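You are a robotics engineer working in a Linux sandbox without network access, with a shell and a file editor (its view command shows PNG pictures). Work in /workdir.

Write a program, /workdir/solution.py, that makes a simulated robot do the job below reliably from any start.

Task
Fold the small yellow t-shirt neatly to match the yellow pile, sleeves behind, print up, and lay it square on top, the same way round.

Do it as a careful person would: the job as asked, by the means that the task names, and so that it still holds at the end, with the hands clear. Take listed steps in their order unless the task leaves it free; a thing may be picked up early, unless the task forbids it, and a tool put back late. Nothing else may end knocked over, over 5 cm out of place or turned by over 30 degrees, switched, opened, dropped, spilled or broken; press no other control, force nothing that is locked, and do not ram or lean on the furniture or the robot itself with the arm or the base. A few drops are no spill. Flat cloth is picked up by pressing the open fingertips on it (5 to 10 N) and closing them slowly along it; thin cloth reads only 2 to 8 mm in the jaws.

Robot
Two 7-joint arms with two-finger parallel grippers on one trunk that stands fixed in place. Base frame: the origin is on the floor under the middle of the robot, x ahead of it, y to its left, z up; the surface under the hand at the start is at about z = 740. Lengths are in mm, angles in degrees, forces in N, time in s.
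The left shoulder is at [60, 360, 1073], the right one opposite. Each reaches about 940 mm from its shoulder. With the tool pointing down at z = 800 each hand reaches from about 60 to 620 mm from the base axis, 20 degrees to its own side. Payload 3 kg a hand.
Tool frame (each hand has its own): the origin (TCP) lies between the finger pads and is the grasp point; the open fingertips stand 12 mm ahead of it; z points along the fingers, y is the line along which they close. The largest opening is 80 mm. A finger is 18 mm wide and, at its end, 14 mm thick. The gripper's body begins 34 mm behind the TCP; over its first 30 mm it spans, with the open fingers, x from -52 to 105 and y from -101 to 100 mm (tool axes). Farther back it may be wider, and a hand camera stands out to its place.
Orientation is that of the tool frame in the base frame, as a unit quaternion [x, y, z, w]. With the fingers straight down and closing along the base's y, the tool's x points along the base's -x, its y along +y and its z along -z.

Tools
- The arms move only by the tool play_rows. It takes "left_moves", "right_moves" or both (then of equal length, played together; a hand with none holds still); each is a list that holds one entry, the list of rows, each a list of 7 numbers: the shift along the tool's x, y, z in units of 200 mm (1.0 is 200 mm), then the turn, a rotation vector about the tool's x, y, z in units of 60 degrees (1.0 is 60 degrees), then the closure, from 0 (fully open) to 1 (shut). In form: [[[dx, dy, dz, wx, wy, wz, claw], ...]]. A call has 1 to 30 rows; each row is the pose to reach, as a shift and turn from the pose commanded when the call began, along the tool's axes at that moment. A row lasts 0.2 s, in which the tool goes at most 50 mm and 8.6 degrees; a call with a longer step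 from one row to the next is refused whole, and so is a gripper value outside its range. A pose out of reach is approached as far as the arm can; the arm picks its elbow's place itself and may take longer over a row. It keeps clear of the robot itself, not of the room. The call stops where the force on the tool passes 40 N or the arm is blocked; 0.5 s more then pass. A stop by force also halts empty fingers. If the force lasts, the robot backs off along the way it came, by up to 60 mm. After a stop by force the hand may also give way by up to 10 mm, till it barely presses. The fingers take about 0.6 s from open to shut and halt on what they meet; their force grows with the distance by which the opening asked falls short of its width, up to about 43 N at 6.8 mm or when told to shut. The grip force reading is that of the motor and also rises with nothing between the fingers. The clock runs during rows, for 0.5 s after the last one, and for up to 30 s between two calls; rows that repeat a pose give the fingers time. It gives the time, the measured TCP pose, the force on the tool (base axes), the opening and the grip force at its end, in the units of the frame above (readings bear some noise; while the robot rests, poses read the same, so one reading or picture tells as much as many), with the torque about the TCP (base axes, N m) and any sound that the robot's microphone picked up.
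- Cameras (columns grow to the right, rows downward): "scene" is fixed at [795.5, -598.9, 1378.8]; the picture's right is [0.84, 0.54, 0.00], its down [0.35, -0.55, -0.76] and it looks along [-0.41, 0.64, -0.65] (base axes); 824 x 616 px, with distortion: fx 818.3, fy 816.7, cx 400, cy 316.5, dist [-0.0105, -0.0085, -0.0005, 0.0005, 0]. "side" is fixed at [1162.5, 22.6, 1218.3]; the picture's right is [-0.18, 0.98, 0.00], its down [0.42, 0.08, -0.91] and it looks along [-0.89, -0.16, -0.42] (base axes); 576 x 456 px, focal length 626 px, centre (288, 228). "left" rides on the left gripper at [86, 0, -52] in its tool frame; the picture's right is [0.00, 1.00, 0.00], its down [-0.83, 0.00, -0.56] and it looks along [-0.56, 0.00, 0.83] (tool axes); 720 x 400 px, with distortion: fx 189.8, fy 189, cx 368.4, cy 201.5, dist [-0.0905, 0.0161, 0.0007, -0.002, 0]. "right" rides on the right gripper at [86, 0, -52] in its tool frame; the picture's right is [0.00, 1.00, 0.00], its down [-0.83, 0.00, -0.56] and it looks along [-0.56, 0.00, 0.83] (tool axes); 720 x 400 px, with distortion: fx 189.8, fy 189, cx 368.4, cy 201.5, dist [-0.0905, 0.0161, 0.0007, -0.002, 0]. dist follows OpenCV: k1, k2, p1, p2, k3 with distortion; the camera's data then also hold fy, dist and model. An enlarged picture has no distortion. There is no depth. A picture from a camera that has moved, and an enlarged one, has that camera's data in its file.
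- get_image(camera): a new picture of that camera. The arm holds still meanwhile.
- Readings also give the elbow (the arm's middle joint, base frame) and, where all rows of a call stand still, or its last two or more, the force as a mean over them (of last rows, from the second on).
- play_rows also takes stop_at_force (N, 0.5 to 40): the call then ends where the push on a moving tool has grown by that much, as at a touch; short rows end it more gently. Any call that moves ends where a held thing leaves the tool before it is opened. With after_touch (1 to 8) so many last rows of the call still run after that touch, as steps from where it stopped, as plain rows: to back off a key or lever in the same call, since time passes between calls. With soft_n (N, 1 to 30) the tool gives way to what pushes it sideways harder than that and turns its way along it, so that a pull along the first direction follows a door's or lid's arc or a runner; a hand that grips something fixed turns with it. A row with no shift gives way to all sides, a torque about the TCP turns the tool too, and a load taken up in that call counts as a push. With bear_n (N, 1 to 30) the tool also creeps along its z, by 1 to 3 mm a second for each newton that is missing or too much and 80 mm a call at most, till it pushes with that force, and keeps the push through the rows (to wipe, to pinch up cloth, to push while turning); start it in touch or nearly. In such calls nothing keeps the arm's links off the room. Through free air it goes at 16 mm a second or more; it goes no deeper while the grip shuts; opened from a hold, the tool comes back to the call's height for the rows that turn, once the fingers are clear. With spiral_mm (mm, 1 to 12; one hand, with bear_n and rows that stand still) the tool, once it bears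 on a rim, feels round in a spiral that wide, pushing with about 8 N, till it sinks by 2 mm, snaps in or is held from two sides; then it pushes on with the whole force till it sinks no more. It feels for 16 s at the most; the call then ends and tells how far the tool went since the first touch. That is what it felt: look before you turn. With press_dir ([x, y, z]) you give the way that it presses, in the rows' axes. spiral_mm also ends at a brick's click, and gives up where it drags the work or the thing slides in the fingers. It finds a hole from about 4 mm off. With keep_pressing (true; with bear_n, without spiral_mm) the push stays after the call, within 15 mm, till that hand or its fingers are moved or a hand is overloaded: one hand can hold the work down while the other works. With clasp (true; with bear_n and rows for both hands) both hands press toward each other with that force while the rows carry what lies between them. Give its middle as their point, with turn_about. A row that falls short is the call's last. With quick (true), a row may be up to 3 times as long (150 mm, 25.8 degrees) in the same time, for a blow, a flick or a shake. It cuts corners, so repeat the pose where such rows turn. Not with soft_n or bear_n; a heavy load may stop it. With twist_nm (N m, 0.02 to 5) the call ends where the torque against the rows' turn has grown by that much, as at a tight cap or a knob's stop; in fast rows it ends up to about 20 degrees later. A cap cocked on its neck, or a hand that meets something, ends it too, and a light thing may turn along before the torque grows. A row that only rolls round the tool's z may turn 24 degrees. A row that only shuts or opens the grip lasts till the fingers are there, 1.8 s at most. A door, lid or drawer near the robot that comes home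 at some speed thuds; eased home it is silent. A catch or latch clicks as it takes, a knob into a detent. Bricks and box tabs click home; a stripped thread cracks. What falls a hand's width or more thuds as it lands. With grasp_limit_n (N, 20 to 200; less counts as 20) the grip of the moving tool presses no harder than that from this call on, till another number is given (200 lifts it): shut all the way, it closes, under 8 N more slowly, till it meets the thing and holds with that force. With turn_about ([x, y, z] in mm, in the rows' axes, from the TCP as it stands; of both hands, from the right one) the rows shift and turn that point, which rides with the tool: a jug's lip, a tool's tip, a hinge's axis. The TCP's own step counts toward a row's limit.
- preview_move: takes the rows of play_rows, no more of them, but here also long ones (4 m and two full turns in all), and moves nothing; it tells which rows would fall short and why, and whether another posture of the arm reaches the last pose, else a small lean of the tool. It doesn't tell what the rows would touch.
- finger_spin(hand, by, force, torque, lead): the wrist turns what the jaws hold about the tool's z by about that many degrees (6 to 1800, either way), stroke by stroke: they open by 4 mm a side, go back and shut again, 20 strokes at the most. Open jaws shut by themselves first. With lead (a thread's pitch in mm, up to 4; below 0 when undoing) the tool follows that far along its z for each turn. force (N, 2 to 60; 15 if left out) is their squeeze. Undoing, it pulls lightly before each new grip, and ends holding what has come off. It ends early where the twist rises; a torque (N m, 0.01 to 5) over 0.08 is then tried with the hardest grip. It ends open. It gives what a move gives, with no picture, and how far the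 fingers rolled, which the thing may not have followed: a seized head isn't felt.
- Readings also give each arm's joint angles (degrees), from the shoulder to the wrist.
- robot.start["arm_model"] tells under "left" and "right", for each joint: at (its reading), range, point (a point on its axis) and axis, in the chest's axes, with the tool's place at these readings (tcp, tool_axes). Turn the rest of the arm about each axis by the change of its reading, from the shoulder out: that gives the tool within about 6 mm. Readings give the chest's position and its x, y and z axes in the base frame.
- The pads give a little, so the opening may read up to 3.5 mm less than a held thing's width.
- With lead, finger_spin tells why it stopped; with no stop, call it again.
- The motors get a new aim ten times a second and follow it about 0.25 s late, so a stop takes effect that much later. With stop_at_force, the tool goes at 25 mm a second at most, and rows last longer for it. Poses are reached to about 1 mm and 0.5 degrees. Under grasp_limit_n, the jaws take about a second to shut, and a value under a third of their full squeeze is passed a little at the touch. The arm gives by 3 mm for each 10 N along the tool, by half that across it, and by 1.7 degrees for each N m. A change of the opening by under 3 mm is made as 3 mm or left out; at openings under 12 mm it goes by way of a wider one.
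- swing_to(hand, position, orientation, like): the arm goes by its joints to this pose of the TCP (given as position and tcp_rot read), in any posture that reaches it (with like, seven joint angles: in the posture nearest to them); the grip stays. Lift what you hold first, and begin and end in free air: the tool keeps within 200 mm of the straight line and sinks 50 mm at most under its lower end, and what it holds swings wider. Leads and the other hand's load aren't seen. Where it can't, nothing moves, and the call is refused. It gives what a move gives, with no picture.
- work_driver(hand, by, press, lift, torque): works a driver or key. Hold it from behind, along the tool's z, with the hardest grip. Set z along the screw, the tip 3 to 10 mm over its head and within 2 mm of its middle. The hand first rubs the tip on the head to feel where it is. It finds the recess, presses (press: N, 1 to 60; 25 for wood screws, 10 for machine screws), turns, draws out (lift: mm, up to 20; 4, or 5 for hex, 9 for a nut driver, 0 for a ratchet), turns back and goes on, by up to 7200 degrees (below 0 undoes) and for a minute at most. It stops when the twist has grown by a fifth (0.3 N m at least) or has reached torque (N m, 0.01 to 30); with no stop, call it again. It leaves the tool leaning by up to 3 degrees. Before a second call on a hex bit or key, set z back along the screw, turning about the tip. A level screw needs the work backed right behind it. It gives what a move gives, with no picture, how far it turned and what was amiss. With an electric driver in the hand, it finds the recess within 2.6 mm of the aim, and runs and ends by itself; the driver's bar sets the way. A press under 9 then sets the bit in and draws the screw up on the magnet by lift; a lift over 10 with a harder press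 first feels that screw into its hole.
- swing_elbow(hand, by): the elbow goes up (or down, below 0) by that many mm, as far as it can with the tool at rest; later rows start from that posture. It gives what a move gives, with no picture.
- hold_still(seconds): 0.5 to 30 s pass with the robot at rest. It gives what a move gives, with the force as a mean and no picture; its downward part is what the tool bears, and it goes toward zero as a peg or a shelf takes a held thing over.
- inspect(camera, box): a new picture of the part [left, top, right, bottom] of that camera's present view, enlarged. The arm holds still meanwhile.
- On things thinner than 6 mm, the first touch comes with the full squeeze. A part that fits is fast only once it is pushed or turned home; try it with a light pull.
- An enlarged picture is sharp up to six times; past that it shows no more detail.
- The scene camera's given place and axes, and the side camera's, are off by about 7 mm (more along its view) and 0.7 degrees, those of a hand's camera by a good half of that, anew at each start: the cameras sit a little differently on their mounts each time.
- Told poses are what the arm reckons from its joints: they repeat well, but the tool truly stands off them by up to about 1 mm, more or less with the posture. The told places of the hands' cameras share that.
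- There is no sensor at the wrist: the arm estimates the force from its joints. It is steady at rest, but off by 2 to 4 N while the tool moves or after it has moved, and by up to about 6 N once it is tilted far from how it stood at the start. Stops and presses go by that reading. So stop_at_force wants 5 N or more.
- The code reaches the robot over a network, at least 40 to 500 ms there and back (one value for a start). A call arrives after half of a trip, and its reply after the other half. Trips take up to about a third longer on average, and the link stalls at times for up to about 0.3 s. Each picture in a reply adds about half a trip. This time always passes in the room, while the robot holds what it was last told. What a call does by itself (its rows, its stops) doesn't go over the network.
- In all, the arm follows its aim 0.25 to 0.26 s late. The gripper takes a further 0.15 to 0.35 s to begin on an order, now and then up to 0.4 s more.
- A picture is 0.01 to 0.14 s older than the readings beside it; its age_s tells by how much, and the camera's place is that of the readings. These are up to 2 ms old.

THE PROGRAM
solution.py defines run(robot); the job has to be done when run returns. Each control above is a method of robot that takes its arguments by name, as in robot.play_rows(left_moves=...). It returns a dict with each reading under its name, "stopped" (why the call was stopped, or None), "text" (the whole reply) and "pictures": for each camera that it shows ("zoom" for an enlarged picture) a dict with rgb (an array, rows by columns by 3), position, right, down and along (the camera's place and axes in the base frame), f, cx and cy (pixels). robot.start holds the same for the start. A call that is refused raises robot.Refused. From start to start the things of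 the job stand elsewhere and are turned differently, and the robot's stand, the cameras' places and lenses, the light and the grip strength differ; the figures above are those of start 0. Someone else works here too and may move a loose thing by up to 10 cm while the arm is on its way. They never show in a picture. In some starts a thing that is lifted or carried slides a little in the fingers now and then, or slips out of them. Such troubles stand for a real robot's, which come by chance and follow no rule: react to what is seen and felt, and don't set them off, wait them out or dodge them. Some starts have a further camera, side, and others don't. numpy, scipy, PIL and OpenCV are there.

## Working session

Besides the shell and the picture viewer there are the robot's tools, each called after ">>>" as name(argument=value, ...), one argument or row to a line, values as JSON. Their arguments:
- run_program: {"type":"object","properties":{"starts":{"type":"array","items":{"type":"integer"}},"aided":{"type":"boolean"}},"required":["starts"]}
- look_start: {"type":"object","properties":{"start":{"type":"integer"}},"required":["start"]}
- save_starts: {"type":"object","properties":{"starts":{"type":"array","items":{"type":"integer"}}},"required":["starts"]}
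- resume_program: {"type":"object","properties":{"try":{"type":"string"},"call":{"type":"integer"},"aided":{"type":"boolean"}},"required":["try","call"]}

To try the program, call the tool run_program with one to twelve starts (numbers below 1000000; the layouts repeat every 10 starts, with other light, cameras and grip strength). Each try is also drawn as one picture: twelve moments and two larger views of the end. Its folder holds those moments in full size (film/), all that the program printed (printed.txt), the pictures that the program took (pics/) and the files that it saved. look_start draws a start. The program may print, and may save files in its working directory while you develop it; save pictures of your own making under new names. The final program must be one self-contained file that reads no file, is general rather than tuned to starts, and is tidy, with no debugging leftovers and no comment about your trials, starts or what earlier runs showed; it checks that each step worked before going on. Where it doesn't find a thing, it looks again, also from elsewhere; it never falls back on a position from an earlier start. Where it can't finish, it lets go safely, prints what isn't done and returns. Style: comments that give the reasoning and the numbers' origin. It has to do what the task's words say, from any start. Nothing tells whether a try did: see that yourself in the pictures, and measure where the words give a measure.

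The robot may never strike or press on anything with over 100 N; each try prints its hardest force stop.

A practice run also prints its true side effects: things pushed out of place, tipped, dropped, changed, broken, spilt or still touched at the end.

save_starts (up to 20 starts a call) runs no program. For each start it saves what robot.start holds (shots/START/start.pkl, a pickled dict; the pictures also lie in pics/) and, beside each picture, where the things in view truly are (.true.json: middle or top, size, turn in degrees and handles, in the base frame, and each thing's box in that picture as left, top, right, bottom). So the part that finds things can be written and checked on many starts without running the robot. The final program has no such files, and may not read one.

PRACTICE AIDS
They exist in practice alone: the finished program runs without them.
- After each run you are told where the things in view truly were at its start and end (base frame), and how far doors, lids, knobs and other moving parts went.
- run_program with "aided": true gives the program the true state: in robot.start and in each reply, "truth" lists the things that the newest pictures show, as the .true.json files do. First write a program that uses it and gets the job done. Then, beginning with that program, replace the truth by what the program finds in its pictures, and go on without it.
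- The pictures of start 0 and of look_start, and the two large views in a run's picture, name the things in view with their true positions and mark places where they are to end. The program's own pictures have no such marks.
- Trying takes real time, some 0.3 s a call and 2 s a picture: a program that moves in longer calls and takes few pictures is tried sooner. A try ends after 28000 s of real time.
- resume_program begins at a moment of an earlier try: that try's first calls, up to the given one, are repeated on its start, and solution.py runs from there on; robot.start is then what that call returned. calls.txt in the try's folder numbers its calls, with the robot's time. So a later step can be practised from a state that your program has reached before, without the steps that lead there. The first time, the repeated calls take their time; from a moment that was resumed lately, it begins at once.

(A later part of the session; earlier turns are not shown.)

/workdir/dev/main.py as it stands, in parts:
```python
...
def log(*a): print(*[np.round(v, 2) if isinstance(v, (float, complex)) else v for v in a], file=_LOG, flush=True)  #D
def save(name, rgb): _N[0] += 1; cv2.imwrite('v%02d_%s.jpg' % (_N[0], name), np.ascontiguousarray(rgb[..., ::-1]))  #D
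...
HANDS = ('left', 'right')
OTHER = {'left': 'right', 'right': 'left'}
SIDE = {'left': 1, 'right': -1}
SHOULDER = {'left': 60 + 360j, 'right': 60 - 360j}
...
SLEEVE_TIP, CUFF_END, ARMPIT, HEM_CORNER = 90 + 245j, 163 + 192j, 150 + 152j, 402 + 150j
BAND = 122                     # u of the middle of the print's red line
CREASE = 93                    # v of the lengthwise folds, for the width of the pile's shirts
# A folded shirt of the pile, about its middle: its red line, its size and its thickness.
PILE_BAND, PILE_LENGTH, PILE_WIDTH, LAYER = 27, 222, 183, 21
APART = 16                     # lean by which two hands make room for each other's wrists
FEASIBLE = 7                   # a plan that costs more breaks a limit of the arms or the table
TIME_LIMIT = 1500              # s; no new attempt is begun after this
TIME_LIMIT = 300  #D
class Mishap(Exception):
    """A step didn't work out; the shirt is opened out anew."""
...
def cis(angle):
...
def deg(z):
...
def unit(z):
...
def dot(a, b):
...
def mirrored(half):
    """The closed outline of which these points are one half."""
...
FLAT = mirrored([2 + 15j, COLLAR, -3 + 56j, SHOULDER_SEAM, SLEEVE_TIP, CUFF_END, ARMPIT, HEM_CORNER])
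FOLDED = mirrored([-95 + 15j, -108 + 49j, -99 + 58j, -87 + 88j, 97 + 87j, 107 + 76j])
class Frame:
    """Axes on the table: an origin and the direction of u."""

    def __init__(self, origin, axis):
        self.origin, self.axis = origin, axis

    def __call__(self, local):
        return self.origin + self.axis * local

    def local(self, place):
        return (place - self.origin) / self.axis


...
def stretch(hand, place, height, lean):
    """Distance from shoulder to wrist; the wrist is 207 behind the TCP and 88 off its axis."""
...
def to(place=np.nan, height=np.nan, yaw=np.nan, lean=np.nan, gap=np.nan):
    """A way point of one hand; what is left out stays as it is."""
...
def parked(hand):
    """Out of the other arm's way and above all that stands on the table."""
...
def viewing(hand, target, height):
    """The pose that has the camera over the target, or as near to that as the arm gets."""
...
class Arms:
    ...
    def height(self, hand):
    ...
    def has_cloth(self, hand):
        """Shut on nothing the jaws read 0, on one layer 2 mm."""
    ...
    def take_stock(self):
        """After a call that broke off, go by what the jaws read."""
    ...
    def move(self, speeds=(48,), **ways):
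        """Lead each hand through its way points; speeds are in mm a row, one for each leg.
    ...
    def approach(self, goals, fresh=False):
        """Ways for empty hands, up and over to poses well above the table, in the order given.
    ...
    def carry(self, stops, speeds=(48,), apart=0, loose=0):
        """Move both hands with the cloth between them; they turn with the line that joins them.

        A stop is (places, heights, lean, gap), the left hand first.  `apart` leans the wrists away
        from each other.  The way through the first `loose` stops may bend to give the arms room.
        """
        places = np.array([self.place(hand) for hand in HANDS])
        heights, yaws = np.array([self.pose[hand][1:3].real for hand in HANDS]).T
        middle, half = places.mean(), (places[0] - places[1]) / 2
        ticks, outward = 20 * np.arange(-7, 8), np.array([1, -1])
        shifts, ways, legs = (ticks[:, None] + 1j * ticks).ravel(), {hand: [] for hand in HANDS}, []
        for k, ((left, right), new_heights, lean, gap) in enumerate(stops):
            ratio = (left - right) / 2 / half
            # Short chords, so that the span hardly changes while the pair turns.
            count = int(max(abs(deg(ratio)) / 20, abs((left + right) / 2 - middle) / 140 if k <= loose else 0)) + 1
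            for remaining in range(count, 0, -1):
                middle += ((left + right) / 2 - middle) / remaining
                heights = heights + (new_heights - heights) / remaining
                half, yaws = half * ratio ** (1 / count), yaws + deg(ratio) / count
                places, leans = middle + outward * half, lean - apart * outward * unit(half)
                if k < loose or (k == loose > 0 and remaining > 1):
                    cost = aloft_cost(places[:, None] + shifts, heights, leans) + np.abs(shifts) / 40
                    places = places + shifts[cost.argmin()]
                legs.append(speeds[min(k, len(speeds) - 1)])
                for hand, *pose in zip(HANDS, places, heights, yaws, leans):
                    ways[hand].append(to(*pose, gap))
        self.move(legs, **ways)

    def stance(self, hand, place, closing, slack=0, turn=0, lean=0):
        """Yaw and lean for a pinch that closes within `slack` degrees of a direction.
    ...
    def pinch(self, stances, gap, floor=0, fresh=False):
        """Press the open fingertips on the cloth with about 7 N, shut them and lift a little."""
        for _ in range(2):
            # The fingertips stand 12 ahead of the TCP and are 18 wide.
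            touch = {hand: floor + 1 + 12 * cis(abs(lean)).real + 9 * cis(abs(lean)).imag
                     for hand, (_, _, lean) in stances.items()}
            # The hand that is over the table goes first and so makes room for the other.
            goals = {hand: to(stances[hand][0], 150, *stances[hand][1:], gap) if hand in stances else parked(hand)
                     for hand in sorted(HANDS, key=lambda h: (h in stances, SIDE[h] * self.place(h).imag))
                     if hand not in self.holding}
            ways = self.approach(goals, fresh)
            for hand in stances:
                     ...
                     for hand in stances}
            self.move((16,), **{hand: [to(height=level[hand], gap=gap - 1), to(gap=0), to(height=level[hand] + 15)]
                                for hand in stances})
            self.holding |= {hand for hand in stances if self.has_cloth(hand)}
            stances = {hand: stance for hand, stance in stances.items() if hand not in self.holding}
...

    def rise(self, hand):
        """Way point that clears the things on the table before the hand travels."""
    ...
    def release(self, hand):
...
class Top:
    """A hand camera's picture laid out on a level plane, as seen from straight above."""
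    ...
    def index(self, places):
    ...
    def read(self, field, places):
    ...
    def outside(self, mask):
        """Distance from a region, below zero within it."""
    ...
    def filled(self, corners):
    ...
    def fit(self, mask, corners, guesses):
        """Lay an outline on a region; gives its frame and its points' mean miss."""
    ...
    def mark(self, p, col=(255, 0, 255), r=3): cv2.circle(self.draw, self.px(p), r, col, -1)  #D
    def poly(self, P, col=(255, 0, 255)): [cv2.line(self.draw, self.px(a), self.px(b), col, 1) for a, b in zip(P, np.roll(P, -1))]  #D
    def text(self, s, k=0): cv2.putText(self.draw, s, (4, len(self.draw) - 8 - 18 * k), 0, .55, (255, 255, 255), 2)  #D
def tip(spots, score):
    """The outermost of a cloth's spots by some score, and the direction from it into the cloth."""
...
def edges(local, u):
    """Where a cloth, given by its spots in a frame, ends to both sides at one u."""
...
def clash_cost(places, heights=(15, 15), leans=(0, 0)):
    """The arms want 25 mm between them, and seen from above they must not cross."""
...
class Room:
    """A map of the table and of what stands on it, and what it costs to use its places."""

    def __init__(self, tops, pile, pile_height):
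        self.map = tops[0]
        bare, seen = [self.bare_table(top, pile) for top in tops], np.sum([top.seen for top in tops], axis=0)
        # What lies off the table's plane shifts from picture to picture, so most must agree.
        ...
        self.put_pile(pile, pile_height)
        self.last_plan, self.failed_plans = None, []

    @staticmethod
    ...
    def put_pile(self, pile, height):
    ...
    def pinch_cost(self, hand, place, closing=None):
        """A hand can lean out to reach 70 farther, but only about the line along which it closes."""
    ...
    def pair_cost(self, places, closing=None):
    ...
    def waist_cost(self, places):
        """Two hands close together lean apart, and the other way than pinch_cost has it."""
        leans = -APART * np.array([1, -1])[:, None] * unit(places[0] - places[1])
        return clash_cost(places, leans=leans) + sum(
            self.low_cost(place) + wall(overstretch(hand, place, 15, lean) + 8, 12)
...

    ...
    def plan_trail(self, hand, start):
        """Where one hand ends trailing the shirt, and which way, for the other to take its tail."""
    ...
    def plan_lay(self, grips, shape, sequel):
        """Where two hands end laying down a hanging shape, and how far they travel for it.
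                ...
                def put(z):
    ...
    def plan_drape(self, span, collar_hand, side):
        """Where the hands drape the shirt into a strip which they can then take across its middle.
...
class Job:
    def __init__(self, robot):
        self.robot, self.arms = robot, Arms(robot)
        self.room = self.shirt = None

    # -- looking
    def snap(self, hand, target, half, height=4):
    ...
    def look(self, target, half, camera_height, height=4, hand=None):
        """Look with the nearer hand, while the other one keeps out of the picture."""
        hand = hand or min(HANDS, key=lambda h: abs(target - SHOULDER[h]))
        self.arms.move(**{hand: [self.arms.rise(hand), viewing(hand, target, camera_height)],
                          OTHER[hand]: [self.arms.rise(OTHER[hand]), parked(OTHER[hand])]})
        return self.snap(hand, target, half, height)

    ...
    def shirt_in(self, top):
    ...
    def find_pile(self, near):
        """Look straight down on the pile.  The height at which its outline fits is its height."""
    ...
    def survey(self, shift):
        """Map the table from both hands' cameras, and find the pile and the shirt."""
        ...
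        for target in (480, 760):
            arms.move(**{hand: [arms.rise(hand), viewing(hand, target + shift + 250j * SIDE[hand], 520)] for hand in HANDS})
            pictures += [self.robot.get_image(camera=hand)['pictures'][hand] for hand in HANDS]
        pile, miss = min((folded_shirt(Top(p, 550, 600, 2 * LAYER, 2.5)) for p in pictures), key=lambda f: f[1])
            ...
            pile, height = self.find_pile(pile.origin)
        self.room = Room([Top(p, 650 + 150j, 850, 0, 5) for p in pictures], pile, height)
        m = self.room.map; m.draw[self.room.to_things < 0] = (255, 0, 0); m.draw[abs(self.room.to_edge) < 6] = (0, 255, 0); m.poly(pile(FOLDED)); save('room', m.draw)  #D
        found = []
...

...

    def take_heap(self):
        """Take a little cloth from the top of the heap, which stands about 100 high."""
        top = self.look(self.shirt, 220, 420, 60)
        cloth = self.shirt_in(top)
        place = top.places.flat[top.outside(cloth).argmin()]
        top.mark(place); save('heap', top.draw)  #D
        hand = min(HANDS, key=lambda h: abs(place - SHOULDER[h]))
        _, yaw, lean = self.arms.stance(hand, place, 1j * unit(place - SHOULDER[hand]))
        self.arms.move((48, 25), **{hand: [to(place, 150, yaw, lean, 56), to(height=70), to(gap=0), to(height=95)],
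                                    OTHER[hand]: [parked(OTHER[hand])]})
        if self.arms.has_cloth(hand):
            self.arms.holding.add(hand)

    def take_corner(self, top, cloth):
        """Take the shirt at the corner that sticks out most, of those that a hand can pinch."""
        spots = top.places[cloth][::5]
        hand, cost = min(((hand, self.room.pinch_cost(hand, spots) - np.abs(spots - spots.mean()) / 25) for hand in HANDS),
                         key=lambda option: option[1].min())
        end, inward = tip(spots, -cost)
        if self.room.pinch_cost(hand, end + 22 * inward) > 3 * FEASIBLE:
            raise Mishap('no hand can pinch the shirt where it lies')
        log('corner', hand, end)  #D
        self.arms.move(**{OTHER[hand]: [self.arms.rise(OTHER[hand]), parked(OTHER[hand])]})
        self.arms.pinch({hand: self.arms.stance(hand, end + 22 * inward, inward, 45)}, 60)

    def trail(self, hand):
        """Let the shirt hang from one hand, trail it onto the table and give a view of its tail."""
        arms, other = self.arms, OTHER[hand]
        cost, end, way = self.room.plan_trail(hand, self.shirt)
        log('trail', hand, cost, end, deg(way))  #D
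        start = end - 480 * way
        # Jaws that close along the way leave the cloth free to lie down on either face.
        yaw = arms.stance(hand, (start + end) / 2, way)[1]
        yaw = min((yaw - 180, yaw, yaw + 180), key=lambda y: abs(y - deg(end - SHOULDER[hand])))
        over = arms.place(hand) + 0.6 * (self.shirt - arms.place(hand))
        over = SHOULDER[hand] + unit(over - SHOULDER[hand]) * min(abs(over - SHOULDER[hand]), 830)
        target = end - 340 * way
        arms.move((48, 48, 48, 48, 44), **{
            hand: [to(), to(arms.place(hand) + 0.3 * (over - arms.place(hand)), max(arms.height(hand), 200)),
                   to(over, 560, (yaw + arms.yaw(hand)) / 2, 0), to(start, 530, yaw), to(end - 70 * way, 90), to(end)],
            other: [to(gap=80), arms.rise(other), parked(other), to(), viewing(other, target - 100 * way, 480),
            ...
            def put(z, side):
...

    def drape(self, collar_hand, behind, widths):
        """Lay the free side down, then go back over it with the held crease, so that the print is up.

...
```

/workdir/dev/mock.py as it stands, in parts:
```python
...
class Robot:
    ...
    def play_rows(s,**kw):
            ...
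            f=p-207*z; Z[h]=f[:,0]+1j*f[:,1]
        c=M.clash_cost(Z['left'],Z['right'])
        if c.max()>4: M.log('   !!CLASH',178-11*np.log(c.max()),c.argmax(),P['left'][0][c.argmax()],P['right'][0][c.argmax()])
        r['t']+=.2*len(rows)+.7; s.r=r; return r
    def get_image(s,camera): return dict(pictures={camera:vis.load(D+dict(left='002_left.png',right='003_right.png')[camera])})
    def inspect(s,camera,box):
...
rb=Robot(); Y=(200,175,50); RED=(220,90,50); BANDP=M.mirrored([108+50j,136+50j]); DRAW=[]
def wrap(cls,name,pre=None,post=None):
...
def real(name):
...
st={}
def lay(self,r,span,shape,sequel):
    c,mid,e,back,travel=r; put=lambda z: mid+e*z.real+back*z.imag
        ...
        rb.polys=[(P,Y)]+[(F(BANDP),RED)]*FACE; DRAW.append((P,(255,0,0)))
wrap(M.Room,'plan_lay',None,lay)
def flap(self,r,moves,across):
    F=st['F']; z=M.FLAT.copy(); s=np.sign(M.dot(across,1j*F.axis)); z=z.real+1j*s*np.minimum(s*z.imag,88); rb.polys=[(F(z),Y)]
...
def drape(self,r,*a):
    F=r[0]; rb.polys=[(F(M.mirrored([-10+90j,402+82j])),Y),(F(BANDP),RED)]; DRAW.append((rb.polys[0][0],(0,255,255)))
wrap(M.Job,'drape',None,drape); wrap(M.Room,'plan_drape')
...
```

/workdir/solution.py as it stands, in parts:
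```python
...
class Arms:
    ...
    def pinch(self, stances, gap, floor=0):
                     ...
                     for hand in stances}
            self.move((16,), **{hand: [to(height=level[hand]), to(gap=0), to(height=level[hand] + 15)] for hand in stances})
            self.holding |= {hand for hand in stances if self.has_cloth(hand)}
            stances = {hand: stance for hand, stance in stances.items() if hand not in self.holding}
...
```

```bash
cd /workdir; python3 - <<'E'
s=open('dev/main.py').read()
def rep(a,b,new):
    global s
    i=s.index(a); j=s.index(b,i+1) if b else len(s)
    s=s[:i]+new+s[j:]
def sub(a,b):
    global s
    assert s.count(a)==1,(s.count(a),a)
    s=s.replace(a,b)
sub("""            self.move((16,), **{hand: [to(height=level[hand], gap=gap - 1), to(gap=0), to(height=level[hand] + 15)]
                                for hand in stances})
""","""            self.move((16,), **{hand: [to(height=level[hand]), to(gap=0), to(height=level[hand] + 15)] for hand in stances})
""")
sub("""        leans = -APART * np.array([1, -1])[:, None] * unit(places[0] - places[1])
""","""        leans = [-APART * SIDE[hand] * unit(places[0] - places[1]) for hand in HANDS]
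""")
sub("""        self.arms.move(**{hand: [self.arms.rise(hand), viewing(hand, target, camera_height)],
                          OTHER[hand]: [self.arms.rise(OTHER[hand]), parked(OTHER[hand])]})
""","""        self.arms.move(**self.arms.approach({OTHER[hand]: parked(OTHER[hand]), hand: viewing(hand, target, camera_height)}))
""")
sub("""            arms.move(**{hand: [arms.rise(hand), viewing(hand, target + shift + 250j * SIDE[hand], 520)] for hand in HANDS})
""","""            order = sorted(HANDS, key=lambda hand: SIDE[hand] * arms.place(hand).imag)
            arms.move(**arms.approach({hand: viewing(hand, target + shift + 250j * SIDE[hand], 520) for hand in order}))
""")
sub("""        self.room = Room([Top(p, 650 + 150j, 850, 0, 5) for p in pictures], pile, height)
""","""        self.room = Room([Top(p, 650 + 150j, 850, 0, 5) for p in pictures], pile, height, self.failed_plans)
""")
sub("""    def __init__(self, tops, pile, pile_height):
        self.map = tops[0]
""","""    def __init__(self, tops, pile, pile_height, failed_plans):
        self.map, self.last_plan, self.failed_plans = tops[0], None, failed_plans
""")
sub("""        self.last_plan, self.failed_plans = None, []
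""","")
sub("""        self.room = self.shirt = None
""","""        self.room, self.shirt, self.failed_plans = None, None, []
""")
rep("    def take_heap(self):",None,'''    def take_heap(self):
        """Take a little cloth from the top of the heap, which stands about 100 high."""
        top = self.look(self.shirt, 220, 420, 60)
        cloth = self.shirt_in(top)
        place = top.places.flat[top.outside(cloth).argmin()]
        top.mark(place); save('heap', top.draw)  #D
        hand = min(HANDS, key=lambda h: abs(place - SHOULDER[h]))
        _, yaw, lean = self.arms.stance(hand, place, 1j * unit(place - SHOULDER[hand]))
        ways = self.arms.approach({OTHER[hand]: parked(OTHER[hand]), hand: to(place, 150, yaw, lean, 56)})
        ways[hand] += [to(height=70), to(gap=0), to(height=95)]
        self.arms.move((48, 48, 25), **ways)
        if self.arms.has_cloth(hand):
            self.arms.holding.add(hand)

    def take_corner(self, top, cloth):
        """Take the shirt at the corner that sticks out most, of those that a hand can pinch."""
        spots = top.places[cloth][::5]
        hand, cost = min(((hand, self.room.pinch_cost(hand, spots) - np.abs(spots - spots.mean()) / 25) for hand in HANDS),
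                         key=lambda option: option[1].min())
        end, inward = tip(spots, -cost)
        log('corner', hand, end)  #D
        self.take_tip(hand, end, inward)

    def take_tip(self, hand, end, inward):
        if self.room.pinch_cost(hand, end + 22 * inward) > 3 * FEASIBLE:
            raise Mishap('no hand can pinch the shirt where it lies')
        self.arms.pinch({hand: self.arms.stance(hand, end + 22 * inward, inward, 45)}, 60)

    def trail(self, hand):
        """Let the shirt hang from one hand, trail it onto the table and give a view of its tail."""
        arms, other = self.arms, OTHER[hand]
        cost, end, way = self.room.plan_trail(hand, self.shirt)
        log('trail', hand, cost, end, deg(way))  #D
        start, target = end - 480 * way, end - 330 * way
        # Jaws that close along the way leave the cloth free to lie down on either face.
        yaw = arms.stance(hand, (start + end) / 2, way)[1]
        yaw = min((yaw - 180, yaw, yaw + 180), key=lambda y: abs(y - deg(end - SHOULDER[hand])))
        over = arms.place(hand) + 0.6 * (self.shirt - arms.place(hand))
        over = SHOULDER[hand] + unit(over - SHOULDER[hand]) * np.clip(abs(over - SHOULDER[hand]), 380, 830)
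        if other in arms.holding:
            arms.release(other)
        arms.move(**arms.approach({other: parked(other)}), **{
            hand: [to(), to(arms.place(hand) + 0.3 * (over - arms.place(hand)), max(arms.height(hand), 200)),
                   to(over, 560, (yaw + arms.yaw(hand)) / 2, 0)]})
        arms.move((48, 48, 44), **{hand: [to(start, 530, yaw), to(end - 70 * way, 90), to(end)],
                                   other: [to(), viewing(other, target - 100 * way, 480), viewing(other, target - 50 * way, 480)]})
        return self.snap(other, target, 260)

    def take_ends(self):
        """Hand the shirt on from tail to tail, until the hands hold its longest stretch."""
        arms, room = self.arms, self.room
        for turn in range(5):
            hand = min(arms.holding)
            top = self.trail(hand)
            spots, held = top.places[self.shirt_in(top)], arms.place(hand)
            end, inward = tip(spots, np.abs(spots - held))
            length, self.shirt = abs(end - held), (end + held) / 2
            log('TAIL', turn, length); top.mark(end); top.text('%.0f' % length); save('tail', top.draw)  #D
            costs = {h: room.pinch_cost(h, end + 22 * inward) + (h == hand) for h in HANDS}
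            # From a sleeve to the far hem corner is 500; the grip and the rise to the hand use
            # up about 40 of that, and a tail that has landed in a bunch up to 70 more.
            if (length > 390 - 60 * (turn > 2) and costs[OTHER[hand]] < 2 * FEASIBLE
                    and clash_cost((held, end)[::SIDE[hand]], (90, 15)[::SIDE[hand]]) < FEASIBLE):
                self.take_tip(OTHER[hand], end, inward)
                return length
            arms.release(hand)
            self.take_tip(min(HANDS, key=costs.get), end, inward)
        raise Mishap("the shirt doesn't hang free")

    def lay(self, grips, shape, sequel):
        """Lift the shirt by both hands and lay it down, the hands sinking as fast as they travel."""
        arms, depth = self.arms, shape.imag.max()
        cost, middle, leftward, back, travel = self.room.plan_lay(grips, shape, sequel)
        log('lay', cost, middle, deg(leftward), deg(back), travel)  #D

        def places(behind):
            return middle + grips.real * leftward + behind * back

        def landing(behind):
            """The lower hand arrives first, and waits."""
            remaining = np.maximum(behind - grips.imag, 0)
            heights = np.interp(remaining, [0, 70, travel], [28, 65, min(depth + 10, travel)])
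            return places(grips.imag + remaining), heights, np.interp(remaining, [0, 140], [20, 0]) * back, 0

        held = np.array([arms.place(hand) for hand in HANDS])
        over = held.mean() + 0.3 * (self.shirt - held.mean()) + grips.real * unit(3 * unit(held[0] - held[1]) + leftward)
        lower, ahead = grips.imag.max(), places(grips.imag - 20)
        stops = [(over, 0.6 * depth + 40 - grips.imag, 0, 0), (places(travel), depth + 60 - grips.imag, 0, 0)]
        stops += [landing(behind) for behind in (travel, lower + 70, lower, min(lower, 70), 0)]
        stops += [(places(grips.imag), 28, 20 * back, 56), (ahead, 34, 20 * back, 56), (ahead, 150, 0, 56)]
        arms.carry(stops, (48, 48, 25, 34, 25, 25, 25, 25, 25, 48), loose=1)
        self.shirt = middle + 0.45 * min(depth, travel) * back

    def lay_by_ends(self, length):
        """Laid by its longest stretch, the shirt shows a sleeve 300 deep, beside the held hem corner."""
        room, span = self.room, 0.96 * min(length, 460)

        def sequel(put, side):
            costs = [room.pair_cost((put(s * 100 + 280j), put(s * (span / 2 - 10) + 0j))[::order])
                     for s in (1, -1) for order in (1, -1)]
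            costs = np.minimum(costs[0::2], costs[1::2])
            return costs.min(axis=0) + 0.4 * np.minimum(costs.max(axis=0), FEASIBLE)

        shape = np.array([span / 2, 0, -span / 2, 160 + 150j, 150j, -160 + 150j, 100 + 305j, -100 + 305j])
        self.lay(shape[[0, 2]], shape, sequel)

    def pair_for(self, first, second, closing):
        """The cost of pinching two places at once, and the hand that takes the first."""
        return min((float(self.room.pair_cost((first, second)[::SIDE[hand]], closing)), hand) for hand in HANDS)

    def pinch_pair(self, hand, first, second, closing, gap, slack=0):
        places = dict(zip((hand, OTHER[hand]), (first, second)))
        line = places['left'] - places['right']
        self.arms.pinch({h: self.arms.stance(h, places[h], closing, slack, deg(1j / line), -8 * SIDE[h] * unit(line))
                         for h in HANDS}, gap)

    def lay_by_side(self, top, cloth):
        """Hung by a sleeve's tip and the hem corner under it, the whole shirt unfurls.

        The hand at the hem is held lower, so that the hem hangs plumb and doesn't fold in.
        """
        spots, options = top.places[cloth], []
        for side in top.sides(cloth):
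            grips = [end + 22 * tip(spots, -np.abs(spots - end))[1] for end in (side.sleeve, side.hem)]
            cost, hand = self.pair_for(*grips, None)
            log('  side', np.round([side.sleeve, side.hem]), 'flaw', side.flaw, 'cost', cost, hand); top.mark(side.sleeve, (0, 255, 255)); top.mark(side.hem, (255, 255, 255))  #D
            if cost < 2 * FEASIBLE:
                options.append((cost + side.flaw / 15, hand, grips, side))
        save('lay', top.draw)  #D
        if not options:
            return False
        _, hand, grips, side = min(options, key=lambda option: option[0])
        self.pinch_pair(hand, *grips, side.across, 56, 30)
        sleeve, hem = SLEEVE_TIP + 8 - 18j, HEM_CORNER - 16 - 14j
        # Laid down on the side of the hands on which it lay, the shirt keeps its face.
        lay_on = np.sign(dot(-side.across, 1j * SIDE[hand] * (grips[0] - grips[1])))
        face_down = -lay_on if top.bands(cloth) else lay_on

        def hanging(z):
            return SIDE[hand] * ((sleeve + hem).real / 2 - np.real(z)) + 1j * (sleeve.imag - np.imag(z))

        def sequel(put, side):
            flap = [put(hanging(np.conj(z))) for z in (SLEEVE_TIP + 17 - 28j, hem)[::SIDE[hand]]]
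            return self.room.pair_cost(flap, 1j * (flap[0] - flap[1]) / 300) + 5 * (side != face_down)

        shape = hanging(np.append(FLAT, [200, 275 + 150j, 275 - 150j, 402]))
        self.lay(hanging([sleeve, hem][::SIDE[hand]]), shape, sequel)
        return True

    # -- folding

    def turn_flap(self, top, cloth, lenience):
        """If the shirt lies flat on its print, turn one side over like a page and take the crease.

        Gives the hand at the collar's end, the side on which the body lies and the crease's v at
        both hands.
        """
        arms, spots = self.arms, top.places[cloth]
        if top.bands(cloth):
            return None
        frame, miss = top.fit(cloth, FLAT, [Frame(spots.mean() - 185 * axis, axis) for axis in cis(np.arange(0, 360, 30))])
        outline = top.filled(frame(FLAT))
        overlap = (outline & cloth).sum() / (outline | cloth).sum()
        neck = np.abs(top.read(top.outside(cloth), frame(mirrored([2 + 15j, -3 + 56j, 8 + 90j])))).mean()
        log('FLAT', frame.origin, deg(frame.axis), 'miss', miss, 'iou', overlap, 'neck', neck); top.poly(frame(FLAT)); top.text('iou%.2f n%.0f' % (overlap, neck))  #D
        options = []
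        for side in top.sides(cloth):
            sign = np.sign(dot(side.across, 1j * frame.axis))
            half = Frame(frame.origin, frame.axis, sign)
            errors = abs(half.local(side.sleeve) - SLEEVE_TIP), abs(half.local(side.hem) - HEM_CORNER)
            grips = half.local(side.sleeve) + 17 - 28j, half.local(side.hem) - 18 - 12j
            cost, hand = self.pair_for(half(grips[0]), half(grips[1]), 1j * frame.axis)
            log('  flap?', half.local(side.sleeve), half.local(side.hem), np.array(errors), 'cost', cost); top.text('e%.0f/%.0f c%.1f' % (*errors, cost), 1 + (sign > 0))  #D
            if max(errors) < 24 + 6 * lenience and cost < 2 * FEASIBLE:
                options.append((cost + sum(errors) / 8, hand, half, grips))
        if overlap < 0.89 - 0.015 * lenience or neck > 9 or not options:
            return None
        _, hand, half, grips = min(options, key=lambda option: option[0])
        across = half(1j) - half(0)
        [top.mark(half(g)) for g in grips]; save('flat', top.draw)  #D
        self.pinch_pair(hand, half(grips[0]), half(grips[1]), across, 42)
        ways, arc = {}, cis(np.arange(30, 181, 30))
        for own, grip in zip((hand, OTHER[hand]), grips):
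            # The grip's mirror image; the pinch uses up cloth, which pulls the crease 5 farther in.
            start, end = half(grip), half(grip.real + 1j * (2 * (CREASE + 5) - grip.imag))
            # The arc is flattened so that it doesn't drag the body.
            ways[own] = [to(start + (end - start) * (1 - a.real) / 2, 24 - 4 * a.real + 0.31 * abs(end - start) * a.imag) for a in arc]
            ways[own] += [to(gap=40), to(end - 25 * across), to(end - 30 * across, 150)]
        arms.move((25,) * 8 + (48,), **ways)
        top = self.look(half(200), 280, 460)
        local = half.local(top.places[self.shirt_in(top)])
        crease = np.array([edges(local, u)[1] for u in CREASE_GRIPS])
        places = half(np.array(CREASE_GRIPS) + 1j * (crease - 6))
        log('FLAP', crease, [edges(local, u)[1].round() for u in (20, 100, 150, 220, 300)]); top.poly(frame(FLAT)); [top.mark(p) for p in places]; top.text(str(crease.round())); save('flap', top.draw)  #D
        if np.abs(crease - CREASE).max() > 25:
            raise Mishap("the side didn't fold over")
        self.pinch_pair(hand, *places, across, 50)
        return hand, -across, crease

    def drape(self, collar_hand, behind, widths):
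        """Lay the free side down, then go back over it with the held crease, so that the print is up.

        `behind` is where the shirt's back will look as it hangs; widths are the strip's at the
        collar's hand and at the hem's.  Gives the strip's frame.
        """
        arms = self.arms
        held = np.array([arms.place(hand) for hand in HANDS])
        side, span = np.sign(dot(behind, 1j * (held[0] - held[1]))), abs(held[0] - held[1])
        cost, middle, leftward = self.room.plan_drape(span, collar_hand, side)
        log('drape', cost, middle, deg(leftward), side, collar_hand, widths)  #D
        across, apart = 1j * side * leftward, np.array([span, -span]) / 2
        # The far crease rolls along at half the speed of the hands.
        extra = 2 * (np.array(widths)[::SIDE[collar_hand]] - 2 * CREASE)

        def stop(s, height, share=0, lean=0, gap=0):
            return middle + apart * leftward + (s + share * extra) * across, height, -lean * across, gap

        over = held.mean() + 0.4 * (self.shirt - held.mean()) + apart * unit(3 * unit(held[0] - held[1]) + leftward)
        # The free side is 240 deep at the hem and 335 at the sleeve.  It lands on the way out and
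        # is drawn straight; on the way back the hands keep just slack enough not to drag it.
        arms.carry([(over, 260, 0, 0), stop(145, 390), stop(95, 300), stop(-130, 140), stop(-15, 165),
                    stop(95, 110, 0.5, 10), stop(140, 50, 1, 12), stop(170, 38, 1, 20), stop(170, 38, 1, 20, 40),
                    stop(210, 38, 1, 20, 40), stop(210, 150, 1, 0, 40)], (45, 40) + (30,) * 8 + (48,), loose=1)
        self.shirt, to_collar = middle + CREASE * across, SIDE[collar_hand] * leftward
        return Frame(self.shirt + (span / 2 + CREASE_GRIPS[0]) * to_collar, -to_collar, dot(across, -1j * to_collar))

    def measure_strip(self, planned):
        """The strip's frame (from its print), its edges along its length, and its print's slant."""
        top = self.look(planned(200), 250, 430, 10)
        cloth = self.shirt_in(top)
        spots, bands = top.places[cloth], top.bands(cloth)
        if not bands:
            save('strip', top.draw)  #D
            raise Mishap('the print is not up')
        local = planned.local(spots)
        us = np.arange(60, 340, 20)
        slope = np.polyfit(us, [edges(local, u).mean() for u in us], 1)[0]
        axis = unit(planned(1 + 1j * slope) - planned(0))
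        frame = Frame(bands[0].origin - BAND * axis, axis, planned.sign)
        local = frame.local(spots)
        sides = np.array([edges(local, u) for u in (35, 80, 130, 200, 280, 370)])
        slant = planned.sign * deg((bands[0].axis / axis) ** 2) / 2
        ends = np.percentile(local.real, [0.1, 99.9])
        log('STRIP', planned.local(frame.origin), deg(axis / planned.axis), 'slant', slant, 'ends', ends, 'sides', sides.T.round().tolist(), 'width', np.diff(sides).T); top.poly(frame(mirrored([-13 + 93j, 402 + 93j]))); top.text(str(np.diff(sides).T[0].round())); save('strip', top.draw)  #D
        return frame, sides, slant, ends

    def stack(self, frame, sides, slant):
        """Take the strip across its middle and trail it onto the pile, hem half under."""
        arms, pile, floor = self.arms, self.room.pile, self.room.pile_height
        # Along the lettering, so that a sheared strip hangs square; 20 in from its edges.
        held = frame(200 + 1j * (sides[3] + [20, -20]) * cis(slant))[::int(np.sign(frame.sign))]
        leftward, middle = unit(held[0] - held[1]), held.mean()
        apart = np.array([1, -1]) * abs(held[0] - middle)
        log('waist cost', float(self.room.waist_cost(held)))  #D
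        # The cameras look outward, where there is room for them.
        arms.pinch({hand: (place, deg(leftward / 1j) - 90 * SIDE[hand], -APART * SIDE[hand] * leftward)
                    for hand, place in zip(HANDS, held)}, 50, 2, fresh=True)
        final = -1j * pile.axis

        def stop(u, height, gap=0):
            return pile(u) + apart * final, floor + height, 0, gap

        turned = middle + apart * leftward * (final / leftward) ** 0.25
        arms.carry([(held, 110, 0, 0), (turned, floor + 250, 0, 0), stop(-125, 255)], (35,), APART + 4, loose=2)
        self.film()  #D
        arms.carry([stop(-130, 233), stop(-110, 201), stop(0, 98), stop(82, 38), stop(82, 32), stop(82, 32, 45),
                    stop(102, 32, 45), stop(102, 150, 45)], (22,) * 7 + (40,), APART)
        self.shirt = pile.origin

    def film(self):  #D
        for cam in ('scene', 'side'):  #D
            if cam in self.robot.start.get('pictures', {}): save(cam, self.robot.get_image(camera=cam)['pictures'][cam]['rgb'])  #D

    def check_stack(self):
        pile = self.room.pile
        top = self.look(pile.origin, 190, 420, self.room.pile_height + 18)
        cloth = top.cloth()
        local = pile.local(top.places[cloth])
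        box = np.percentile(local.real, [0.1, 99.9]), np.percentile(local.imag, [0.1, 99.9])
        log('END', box, [(np.round(pile.local(b.origin)), round(deg((b.axis / pile.axis) ** 2) / 2, 1)) for b in top.bands(cloth)], self.arms.truth); top.poly(pile(FOLDED)); save('end', top.draw); self.film()  #D
        return True

    # -- the whole

    def attempt(self, number):
        arms, lays = self.arms, 0
        if not arms.holding:
            self.survey((0, 120j, -120j, -100)[number % 4])
            if number == 0:
                self.take_heap()
        while arms.reading['t'] < TIME_LIMIT:
            if arms.holding:
                self.lay_by_ends(self.take_ends())
                lays = 0
            top = self.look(self.shirt, 320, 520)
            cloth = self.shirt_in(top)
            crease = self.turn_flap(top, cloth, max(lays - 1, 0))
            if crease:
                hand, behind, held = crease
                frame, sides, slant, ends = self.measure_strip(self.drape(hand, behind, held + CREASE))
                self.room.put_pile(*self.find_pile(self.room.pile.origin))
                self.stack(frame, sides, slant)
                return self.check_stack()
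            if lays < 4 and self.lay_by_side(top, cloth):
                lays += 1
            else:
                self.take_corner(top, cloth)
        return False

    def let_go(self):
        arms = self.arms
        for hand in sorted(arms.holding):
            arms.release(hand)
        order = sorted(HANDS, key=lambda hand: SIDE[hand] * arms.place(hand).imag)
        arms.move(**arms.approach({hand: parked(hand) for hand in order}))

    def recover(self, again):
        """After a mishap a hand that still holds the shirt goes on with it, unless that has just failed."""
        self.arms.take_stock()
        if self.room and self.room.last_plan:
            self.failed_plans.append(self.room.last_plan)
        if again or len(self.arms.holding) == 2:
            try:
                self.let_go()
            except Mishap:
                self.arms.take_stock()


def run(robot):
    job, done, failed_at = Job(robot), False, -np.inf
    for number in range(20):
        try:
            done = job.attempt(number)
        except SystemExit: return  #D
        except Mishap as mishap:
            print('Starting over:', mishap)
            log('MISHAP', mishap)  #D
            job.recover(job.arms.reading['t'] < failed_at + 20)
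            failed_at = job.arms.reading['t']
        if done or job.arms.reading['t'] > TIME_LIMIT:
            break
    job.recover(True)
    print('The shirt lies folded on the pile.' if done else 'Not done: the shirt is not folded and on the pile.')
''')
sub('''    """Axes on the table: an origin and the direction of u."""

    def __init__(self, origin, axis):
        self.origin, self.axis = origin, axis

    def __call__(self, local):
        return self.origin + self.axis * local

    def local(self, place):
        return (place - self.origin) / self.axis
''','''    """Axes on the table: an origin and the direction of u; v is to its left, or with sign -1 its right."""

    def __init__(self, origin, axis, sign=1):
        self.origin, self.axis, self.sign = origin, axis, sign

    def __call__(self, local):
        return self.origin + self.axis * (local if self.sign > 0 else np.conj(local))

    def local(self, place):
        local = (place - self.origin) / self.axis
        return local if self.sign > 0 else np.conj(local)
''')
sub("""# A folded shirt of the pile,""","""CREASE_GRIPS = (50, 382)       # u at which a crease is held; near the ends, or these would flop
# A folded shirt of the pile,""")
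sub("""        A stop is (places, heights, lean, gap), the left hand first.""","""        A stop is (places, heights, leans, gap), the left hand first.""")
open('dev/main.py','w').write(s)

m=open('dev/mock.py').read()
i=m.index("        c=M.clash_cost(Z"); j=m.index("        r['t']+=")
m=m[:i]+m[j:]
m=m.replace("    def get_image(s,camera)","""    def swing_to(s,hand,position,orientation,like):
        r=dict(s.r); r[hand+'_position']=position; r[hand+'_tcp_rot']=orientation; r['t']+=3.5; s.r=r; return r
    def get_image(s,camera)""")
i=m.index("def lay(self,r"); j=m.index("wrap(M.Room,'plan_lay'")
m=m[:i]+'''def lay(self,r,grips,shape,sequel):
    c,mid,e,back,travel=r; put=lambda z: mid+e*z.real+back*z.imag
    if len(shape)<10:
        a,b=M.SLEEVE_TIP,np.conj(M.HEM_CORNER); z=(M.FLAT-(a+b)/2)/unit(b-a)*.92; z=np.where(z.imag>0,np.conj(z),z); z=CASE*z.real-1j*z.imag
        P=put(z); st['face']=FACE
        hull=put(np.array([CASE*-235,CASE*-60+150j,CASE*30+230j,CASE*105+305j,CASE*165+235j,CASE*135+210j,CASE*235+0j]))
        rb.polys=[(hull,Y)]+[(put(120j+BANDP-122),RED)]*FACE; DRAW.append((hull,(0,0,255)))
    else:
        P=put(shape[:len(M.FLAT)]); F=M.Frame(0,unit((P[7]+P[8])/2-(P[0]+P[-1])/2)); F.origin=(P[0]+P[-1])/2-2*F.axis; st['F']=F
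        side=np.sign(M.dot(back,1j*e)); up=int(np.mean(sequel(put,side)-sequel(put,-side))>0)
        rb.polys=[(P,Y)]+[(F(BANDP),RED)]*up; DRAW.append((P,(255,0,0)))
'''+m[j:]
i=m.index("def flap(self"); j=m.index("def drape(self")
m=m[:i]+'''def flap(self,hand,a,b,across,gap,slack=0):
    if gap==42:
        F=st['F']; z=M.FLAT.copy(); s=np.sign(M.dot(across,1j*F.axis)); z=z.real+1j*s*np.minimum(s*z.imag,92); rb.polys=[(F(z),Y)]
wrap(M.Job,'pinch_pair',flap)
'''+m[j:]
m=m.replace("F=r[0]; rb.polys","F=r; rb.polys")
open('dev/mock.py','w').write(m)
E
python3 dev/mock.py 40 1 1; cut -c1-200 w/mock40/log.txt | grep -v "cpu"
```

```text
  t=1.5 (4 rows) L [ 545.  233. 1185.] y-15 w80.0 F7 j3 6 e-20 R [ 545. -233. 1185.] y15 w80.0 F7 j3 4 e15
  t=3.0 (4 rows) L [ 697.  260. 1206.] y-9 w80.0 F7 j3 6 e-29 R [ 697. -260. 1206.] y9 w80.0 F7 j3 4 e12
survey 4.95
  t=6.3 (13 rows) L [ 318.  729. 1070.] y55 w80.0 F7 j3 6 e-91 R [ 440. -146. 1065.] y29 w80.0 F7 j3 4 e24
pile (377.52-177.21j) -175.14 2.64 31.5
  t=8.2 (6 rows) L [ 318.  729. 1070.] y55 w80.0 F7 j3 6 e-91 R [ 675. -203. 1092.] y14 w80.0 F7 j3 4 e15
  t=11.1 (11 rows) L [ 318.  729. 1070.] y55 w80.0 F7 j3 6 e-91 R [ 633. -242.  835.] y12 w5 F7 j3 4 e13
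trail right 0.42 (276+94j) 172.0
  t=14.0 (11 rows) L [ 318.  729. 1070.] y55 w80.0 F7 j3 6 e-91 R [ 637. -230. 1300.] y47 w5 F7 j3 4 e14
  t=20.7 (30 rows) R [276.  94. 830.] y82 w5 F7 j3 4 e37 L [ 626.   55. 1162.] y-28 w80.0 F7 j3 6 e2
TAIL 0 395.55
  t=24.6 (16 rows) L [646.  43. 753.] y-98 w60.0 F7 j3 6 e2
  t=25.7 (2 rows) L [646.  43. 768.] y-98 w5 F7 j3 6 e2
  plans [1.1, 0.9]
lay 0.85 (450-44j) 142.0 52.0 335.0
  t=32.4 (30 rows) L [ 507.  337. 1080.] y52 w5 F7 j3 6 e-38 R [ 806.  103. 1080.] y232 w5 F7 j3 4 e25
  t=37.5 (22 rows) L [288.  57. 890.] y52 w56.0 F7 j3 6 e40 R [ 587. -177.  890.] y232 w56.0 F7 j3 4 e18
  t=41.0 swing right [np.float64(318.10939635797075), np.float64(-728.6184199300462), np.float64(1070.0)] [-0.2, -21.3, 3.8, 139.6, 1.5, 61.8, 2.6] None
  t=43.9 (11 rows) R [ 318. -729. 1070.] y-55 w56.0 F7 j3 4 e-28 L [ 591.   29. 1185.] y-32 w80.0 F7 j3 6 e8
  side [533.+257.j 268.+101.j] flaw 89.01 cost 0.2 left
  t=50.6 (30 rows) L [529. 235. 798.] y18 w56.0 F7 j3 6 e-19 R [290.  98. 798.] y18 w56.0 F7 j3 4 e36
  t=52.1 (4 rows) L [529. 235. 754.] y18 w56.0 F7 j3 6 e-19 R [290.  98. 754.] y18 w56.0 F7 j3 4 e36
  t=53.2 (2 rows) L [529. 235. 769.] y18 w5 F7 j3 6 e-19 R [290.  98. 769.] y18 w5 F7 j3 4 e36
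  plans [2.7, 7.0, 4.4, 8.6]
lay 2.66 (774+148j) 122.0 -148.0 502.0
  t=59.9 (30 rows) L [ 458.  120. 1010.] y111 w5 F7 j3 6 e6 R [ 610. -124.  923.] y111 w5 F7 j3 4 e20
  t=64.6 (20 rows) L [715. 281. 890.] y93 w56.0 F7 j3 6 e-32 R [790. -12. 890.] y93 w56.0 F7 j3 4 e22
  t=68.1 swing right [np.float64(318.10939635797075), np.float64(-728.6184199300462), np.float64(1070.0)] [-0.2, -21.3, 3.8, 139.6, 1.5, 61.8, 2.6] None
  t=72.0 (16 rows) R [ 318. -729. 1070.] y-55 w56.0 F7 j3 4 e-28 L [ 603.   30. 1194.] y-31 w80.0 F7 j3 6 e7
FLAT (454.53+233.29j) -58.02 miss 1.4865688 iou 0.98 neck 1.6822128
  flap? (88.55+242.2j) (401.83+149.18j) [3.2 0.8] cost 4.03
  flap? (401.18+149.27j) (89.74+243.07j) [325.6 325.8] cost 0.63
  t=77.7 (25 rows) L [692. 257. 754.] y-58 w42.0 F7 j3 6 e-28 R [774. -20. 754.] y-58 w42.0 F7 j3 4 e22
  t=78.8 (2 rows) L [692. 257. 769.] y-58 w5 F7 j3 6 e-28 R [774. -20. 769.] y-58 w5 F7 j3 4 e22
  t=83.5 (20 rows) L [470. 118. 890.] y-58 w40.0 F7 j3 6 e6 R [682. -77. 890.] y-58 w40.0 F7 j3 4 e21
  t=87.8 (18 rows) R [ 318. -729. 1070.] y-55 w40.0 F7 j3 4 e-28 L [ 602.   39. 1128.] y-31 w80.0 F7 j3 6 e6
FLAP [90.3 90.6] [np.float64(89.0), np.float64(90.0), np.float64(91.0), np.float64(91.0), np.float64(91.0)]
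  t=93.5 (25 rows) L [553. 236. 754.] y-58 w50.0 F7 j3 6 e-21 R [729. -46. 754.] y-58 w50.0 F7 j3 4 e22
  t=94.6 (2 rows) L [553. 236. 769.] y-58 w5 F7 j3 6 e-21 R [729. -46. 769.] y-58 w5 F7 j3 4 e22
drape 0.67 (534+16j) 16.0 1.0 left [183.3 183.6]
  t=101.3 (30 rows) L [698.  45. 960.] y-164 w5 F7 j3 6 e-1 R [379. -47. 960.] y-164 w5 F7 j3 4 e31
  t=107.0 (25 rows) L [637. 259. 890.] y-164 w40.0 F7 j3 6 e-27 R [318. 167. 890.] y-164 w40.0 F7 j3 4 e37
  t=113.3 (28 rows) R [ 318. -729. 1070.] y-55 w40.0 F7 j3 4 e-28 L [637. 259. 890.] y-164 w40.0 F7 j3 6 e-27
  t=116.8 swing left [np.float64(582.7460710708065), np.float64(77.97678782353952), np.float64(1095.1281860838044)] [21.6, 1.9, 6.4, 118.5, -0.3, 59.6, 28.1] None
  t=117.7 (1 rows) L [ 583.   78. 1095.] y-28 w80.0 F7 j3 6 e2
STRIP (0.03-0.16j) -0.01 slant 0.05 ends [ -7.7 397.4] sides [[-87.0, -85.0, -85.0, -83.0, -81.0, -80.0], [87.0, 86.0, 85.0, 84.0, 82.0, 81.0]] width [[173.4 171.2 169.7 166.7 163.8 160.4]]
  t=122.6 (21 rows) L [ 318.  729. 1070.] y55 w80.0 F7 j3 6 e-91 R [ 436. -144. 1065.] y30 w80.0 F7 j3 4 e24
pile (377.61-177.35j) -175.17 2.64 31.5
waist cost 0.29
  t=126.1 swing right [np.float64(541.0706167493739), np.float64(49.04887703524743), np.float64(890.0)] [-0.2, -21.3, 3.8, 139.6, 1.5, 61.8, 2.6] None
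  t=127.0 (1 rows) R [541.  49. 890.] y106 w50.0 F7 j3 4 e29 L [ 318.  729. 1070.] y55 w80.0 F7 j3 6 e-91
  t=130.5 swing left [np.float64(506.2711792019045), np.float64(170.87987860085997), np.float64(890.0)] [21.6, 1.9, 6.4, 118.5, -0.3, 59.6, 28.1] NoneTraceback (most recent call last):
  File "/workdir/dev/mock.py", line 81, in <module>
    t=time.time(); M.run(rb); print(S,'cpu %.1f robot %.0f'%(time.time()-t,rb.r['t']))
                   ~~~~~^^^^
  File "/workdir/dev/main.py", line 1151, in run
    done = job.attempt(number)
  File "/workdir/dev/main.py", line 1120, in attempt
    self.stack(frame, sides, slant)
    ~~~~~~~~~~^^^^^^^^^^^^^^^^^^^^^
  File "/workdir/dev/main.py", line 1074, in stack
    arms.pinch({hand: (place, deg(leftward / 1j) - 90 * SIDE[hand], -APART * SIDE[hand] * leftward)
    ~~~~~~~~~~^^^^^^^^^^^^^^^^^^^^^^^^^^^^^^^^^^^^^^^^^^^^^^^^^^^^^^^^^^^^^^^^^^^^^^^^^^^^^^^^^^^^^
                for hand, place in zip(HANDS, held)}, 50, 2, fresh=True)
                ^^^^^^^^^^^^^^^^^^^^^^^^^^^^^^^^^^^^^^^^^^^^^^^^^^^^^^^^
  File "/workdir/dev/main.py", line 405, in pinch
    ways[hand] += [to(height=touch[hand] + above) for above in (44, 8, 0)]
    ~~~~^^^^^^
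KeyError: 'right'
```

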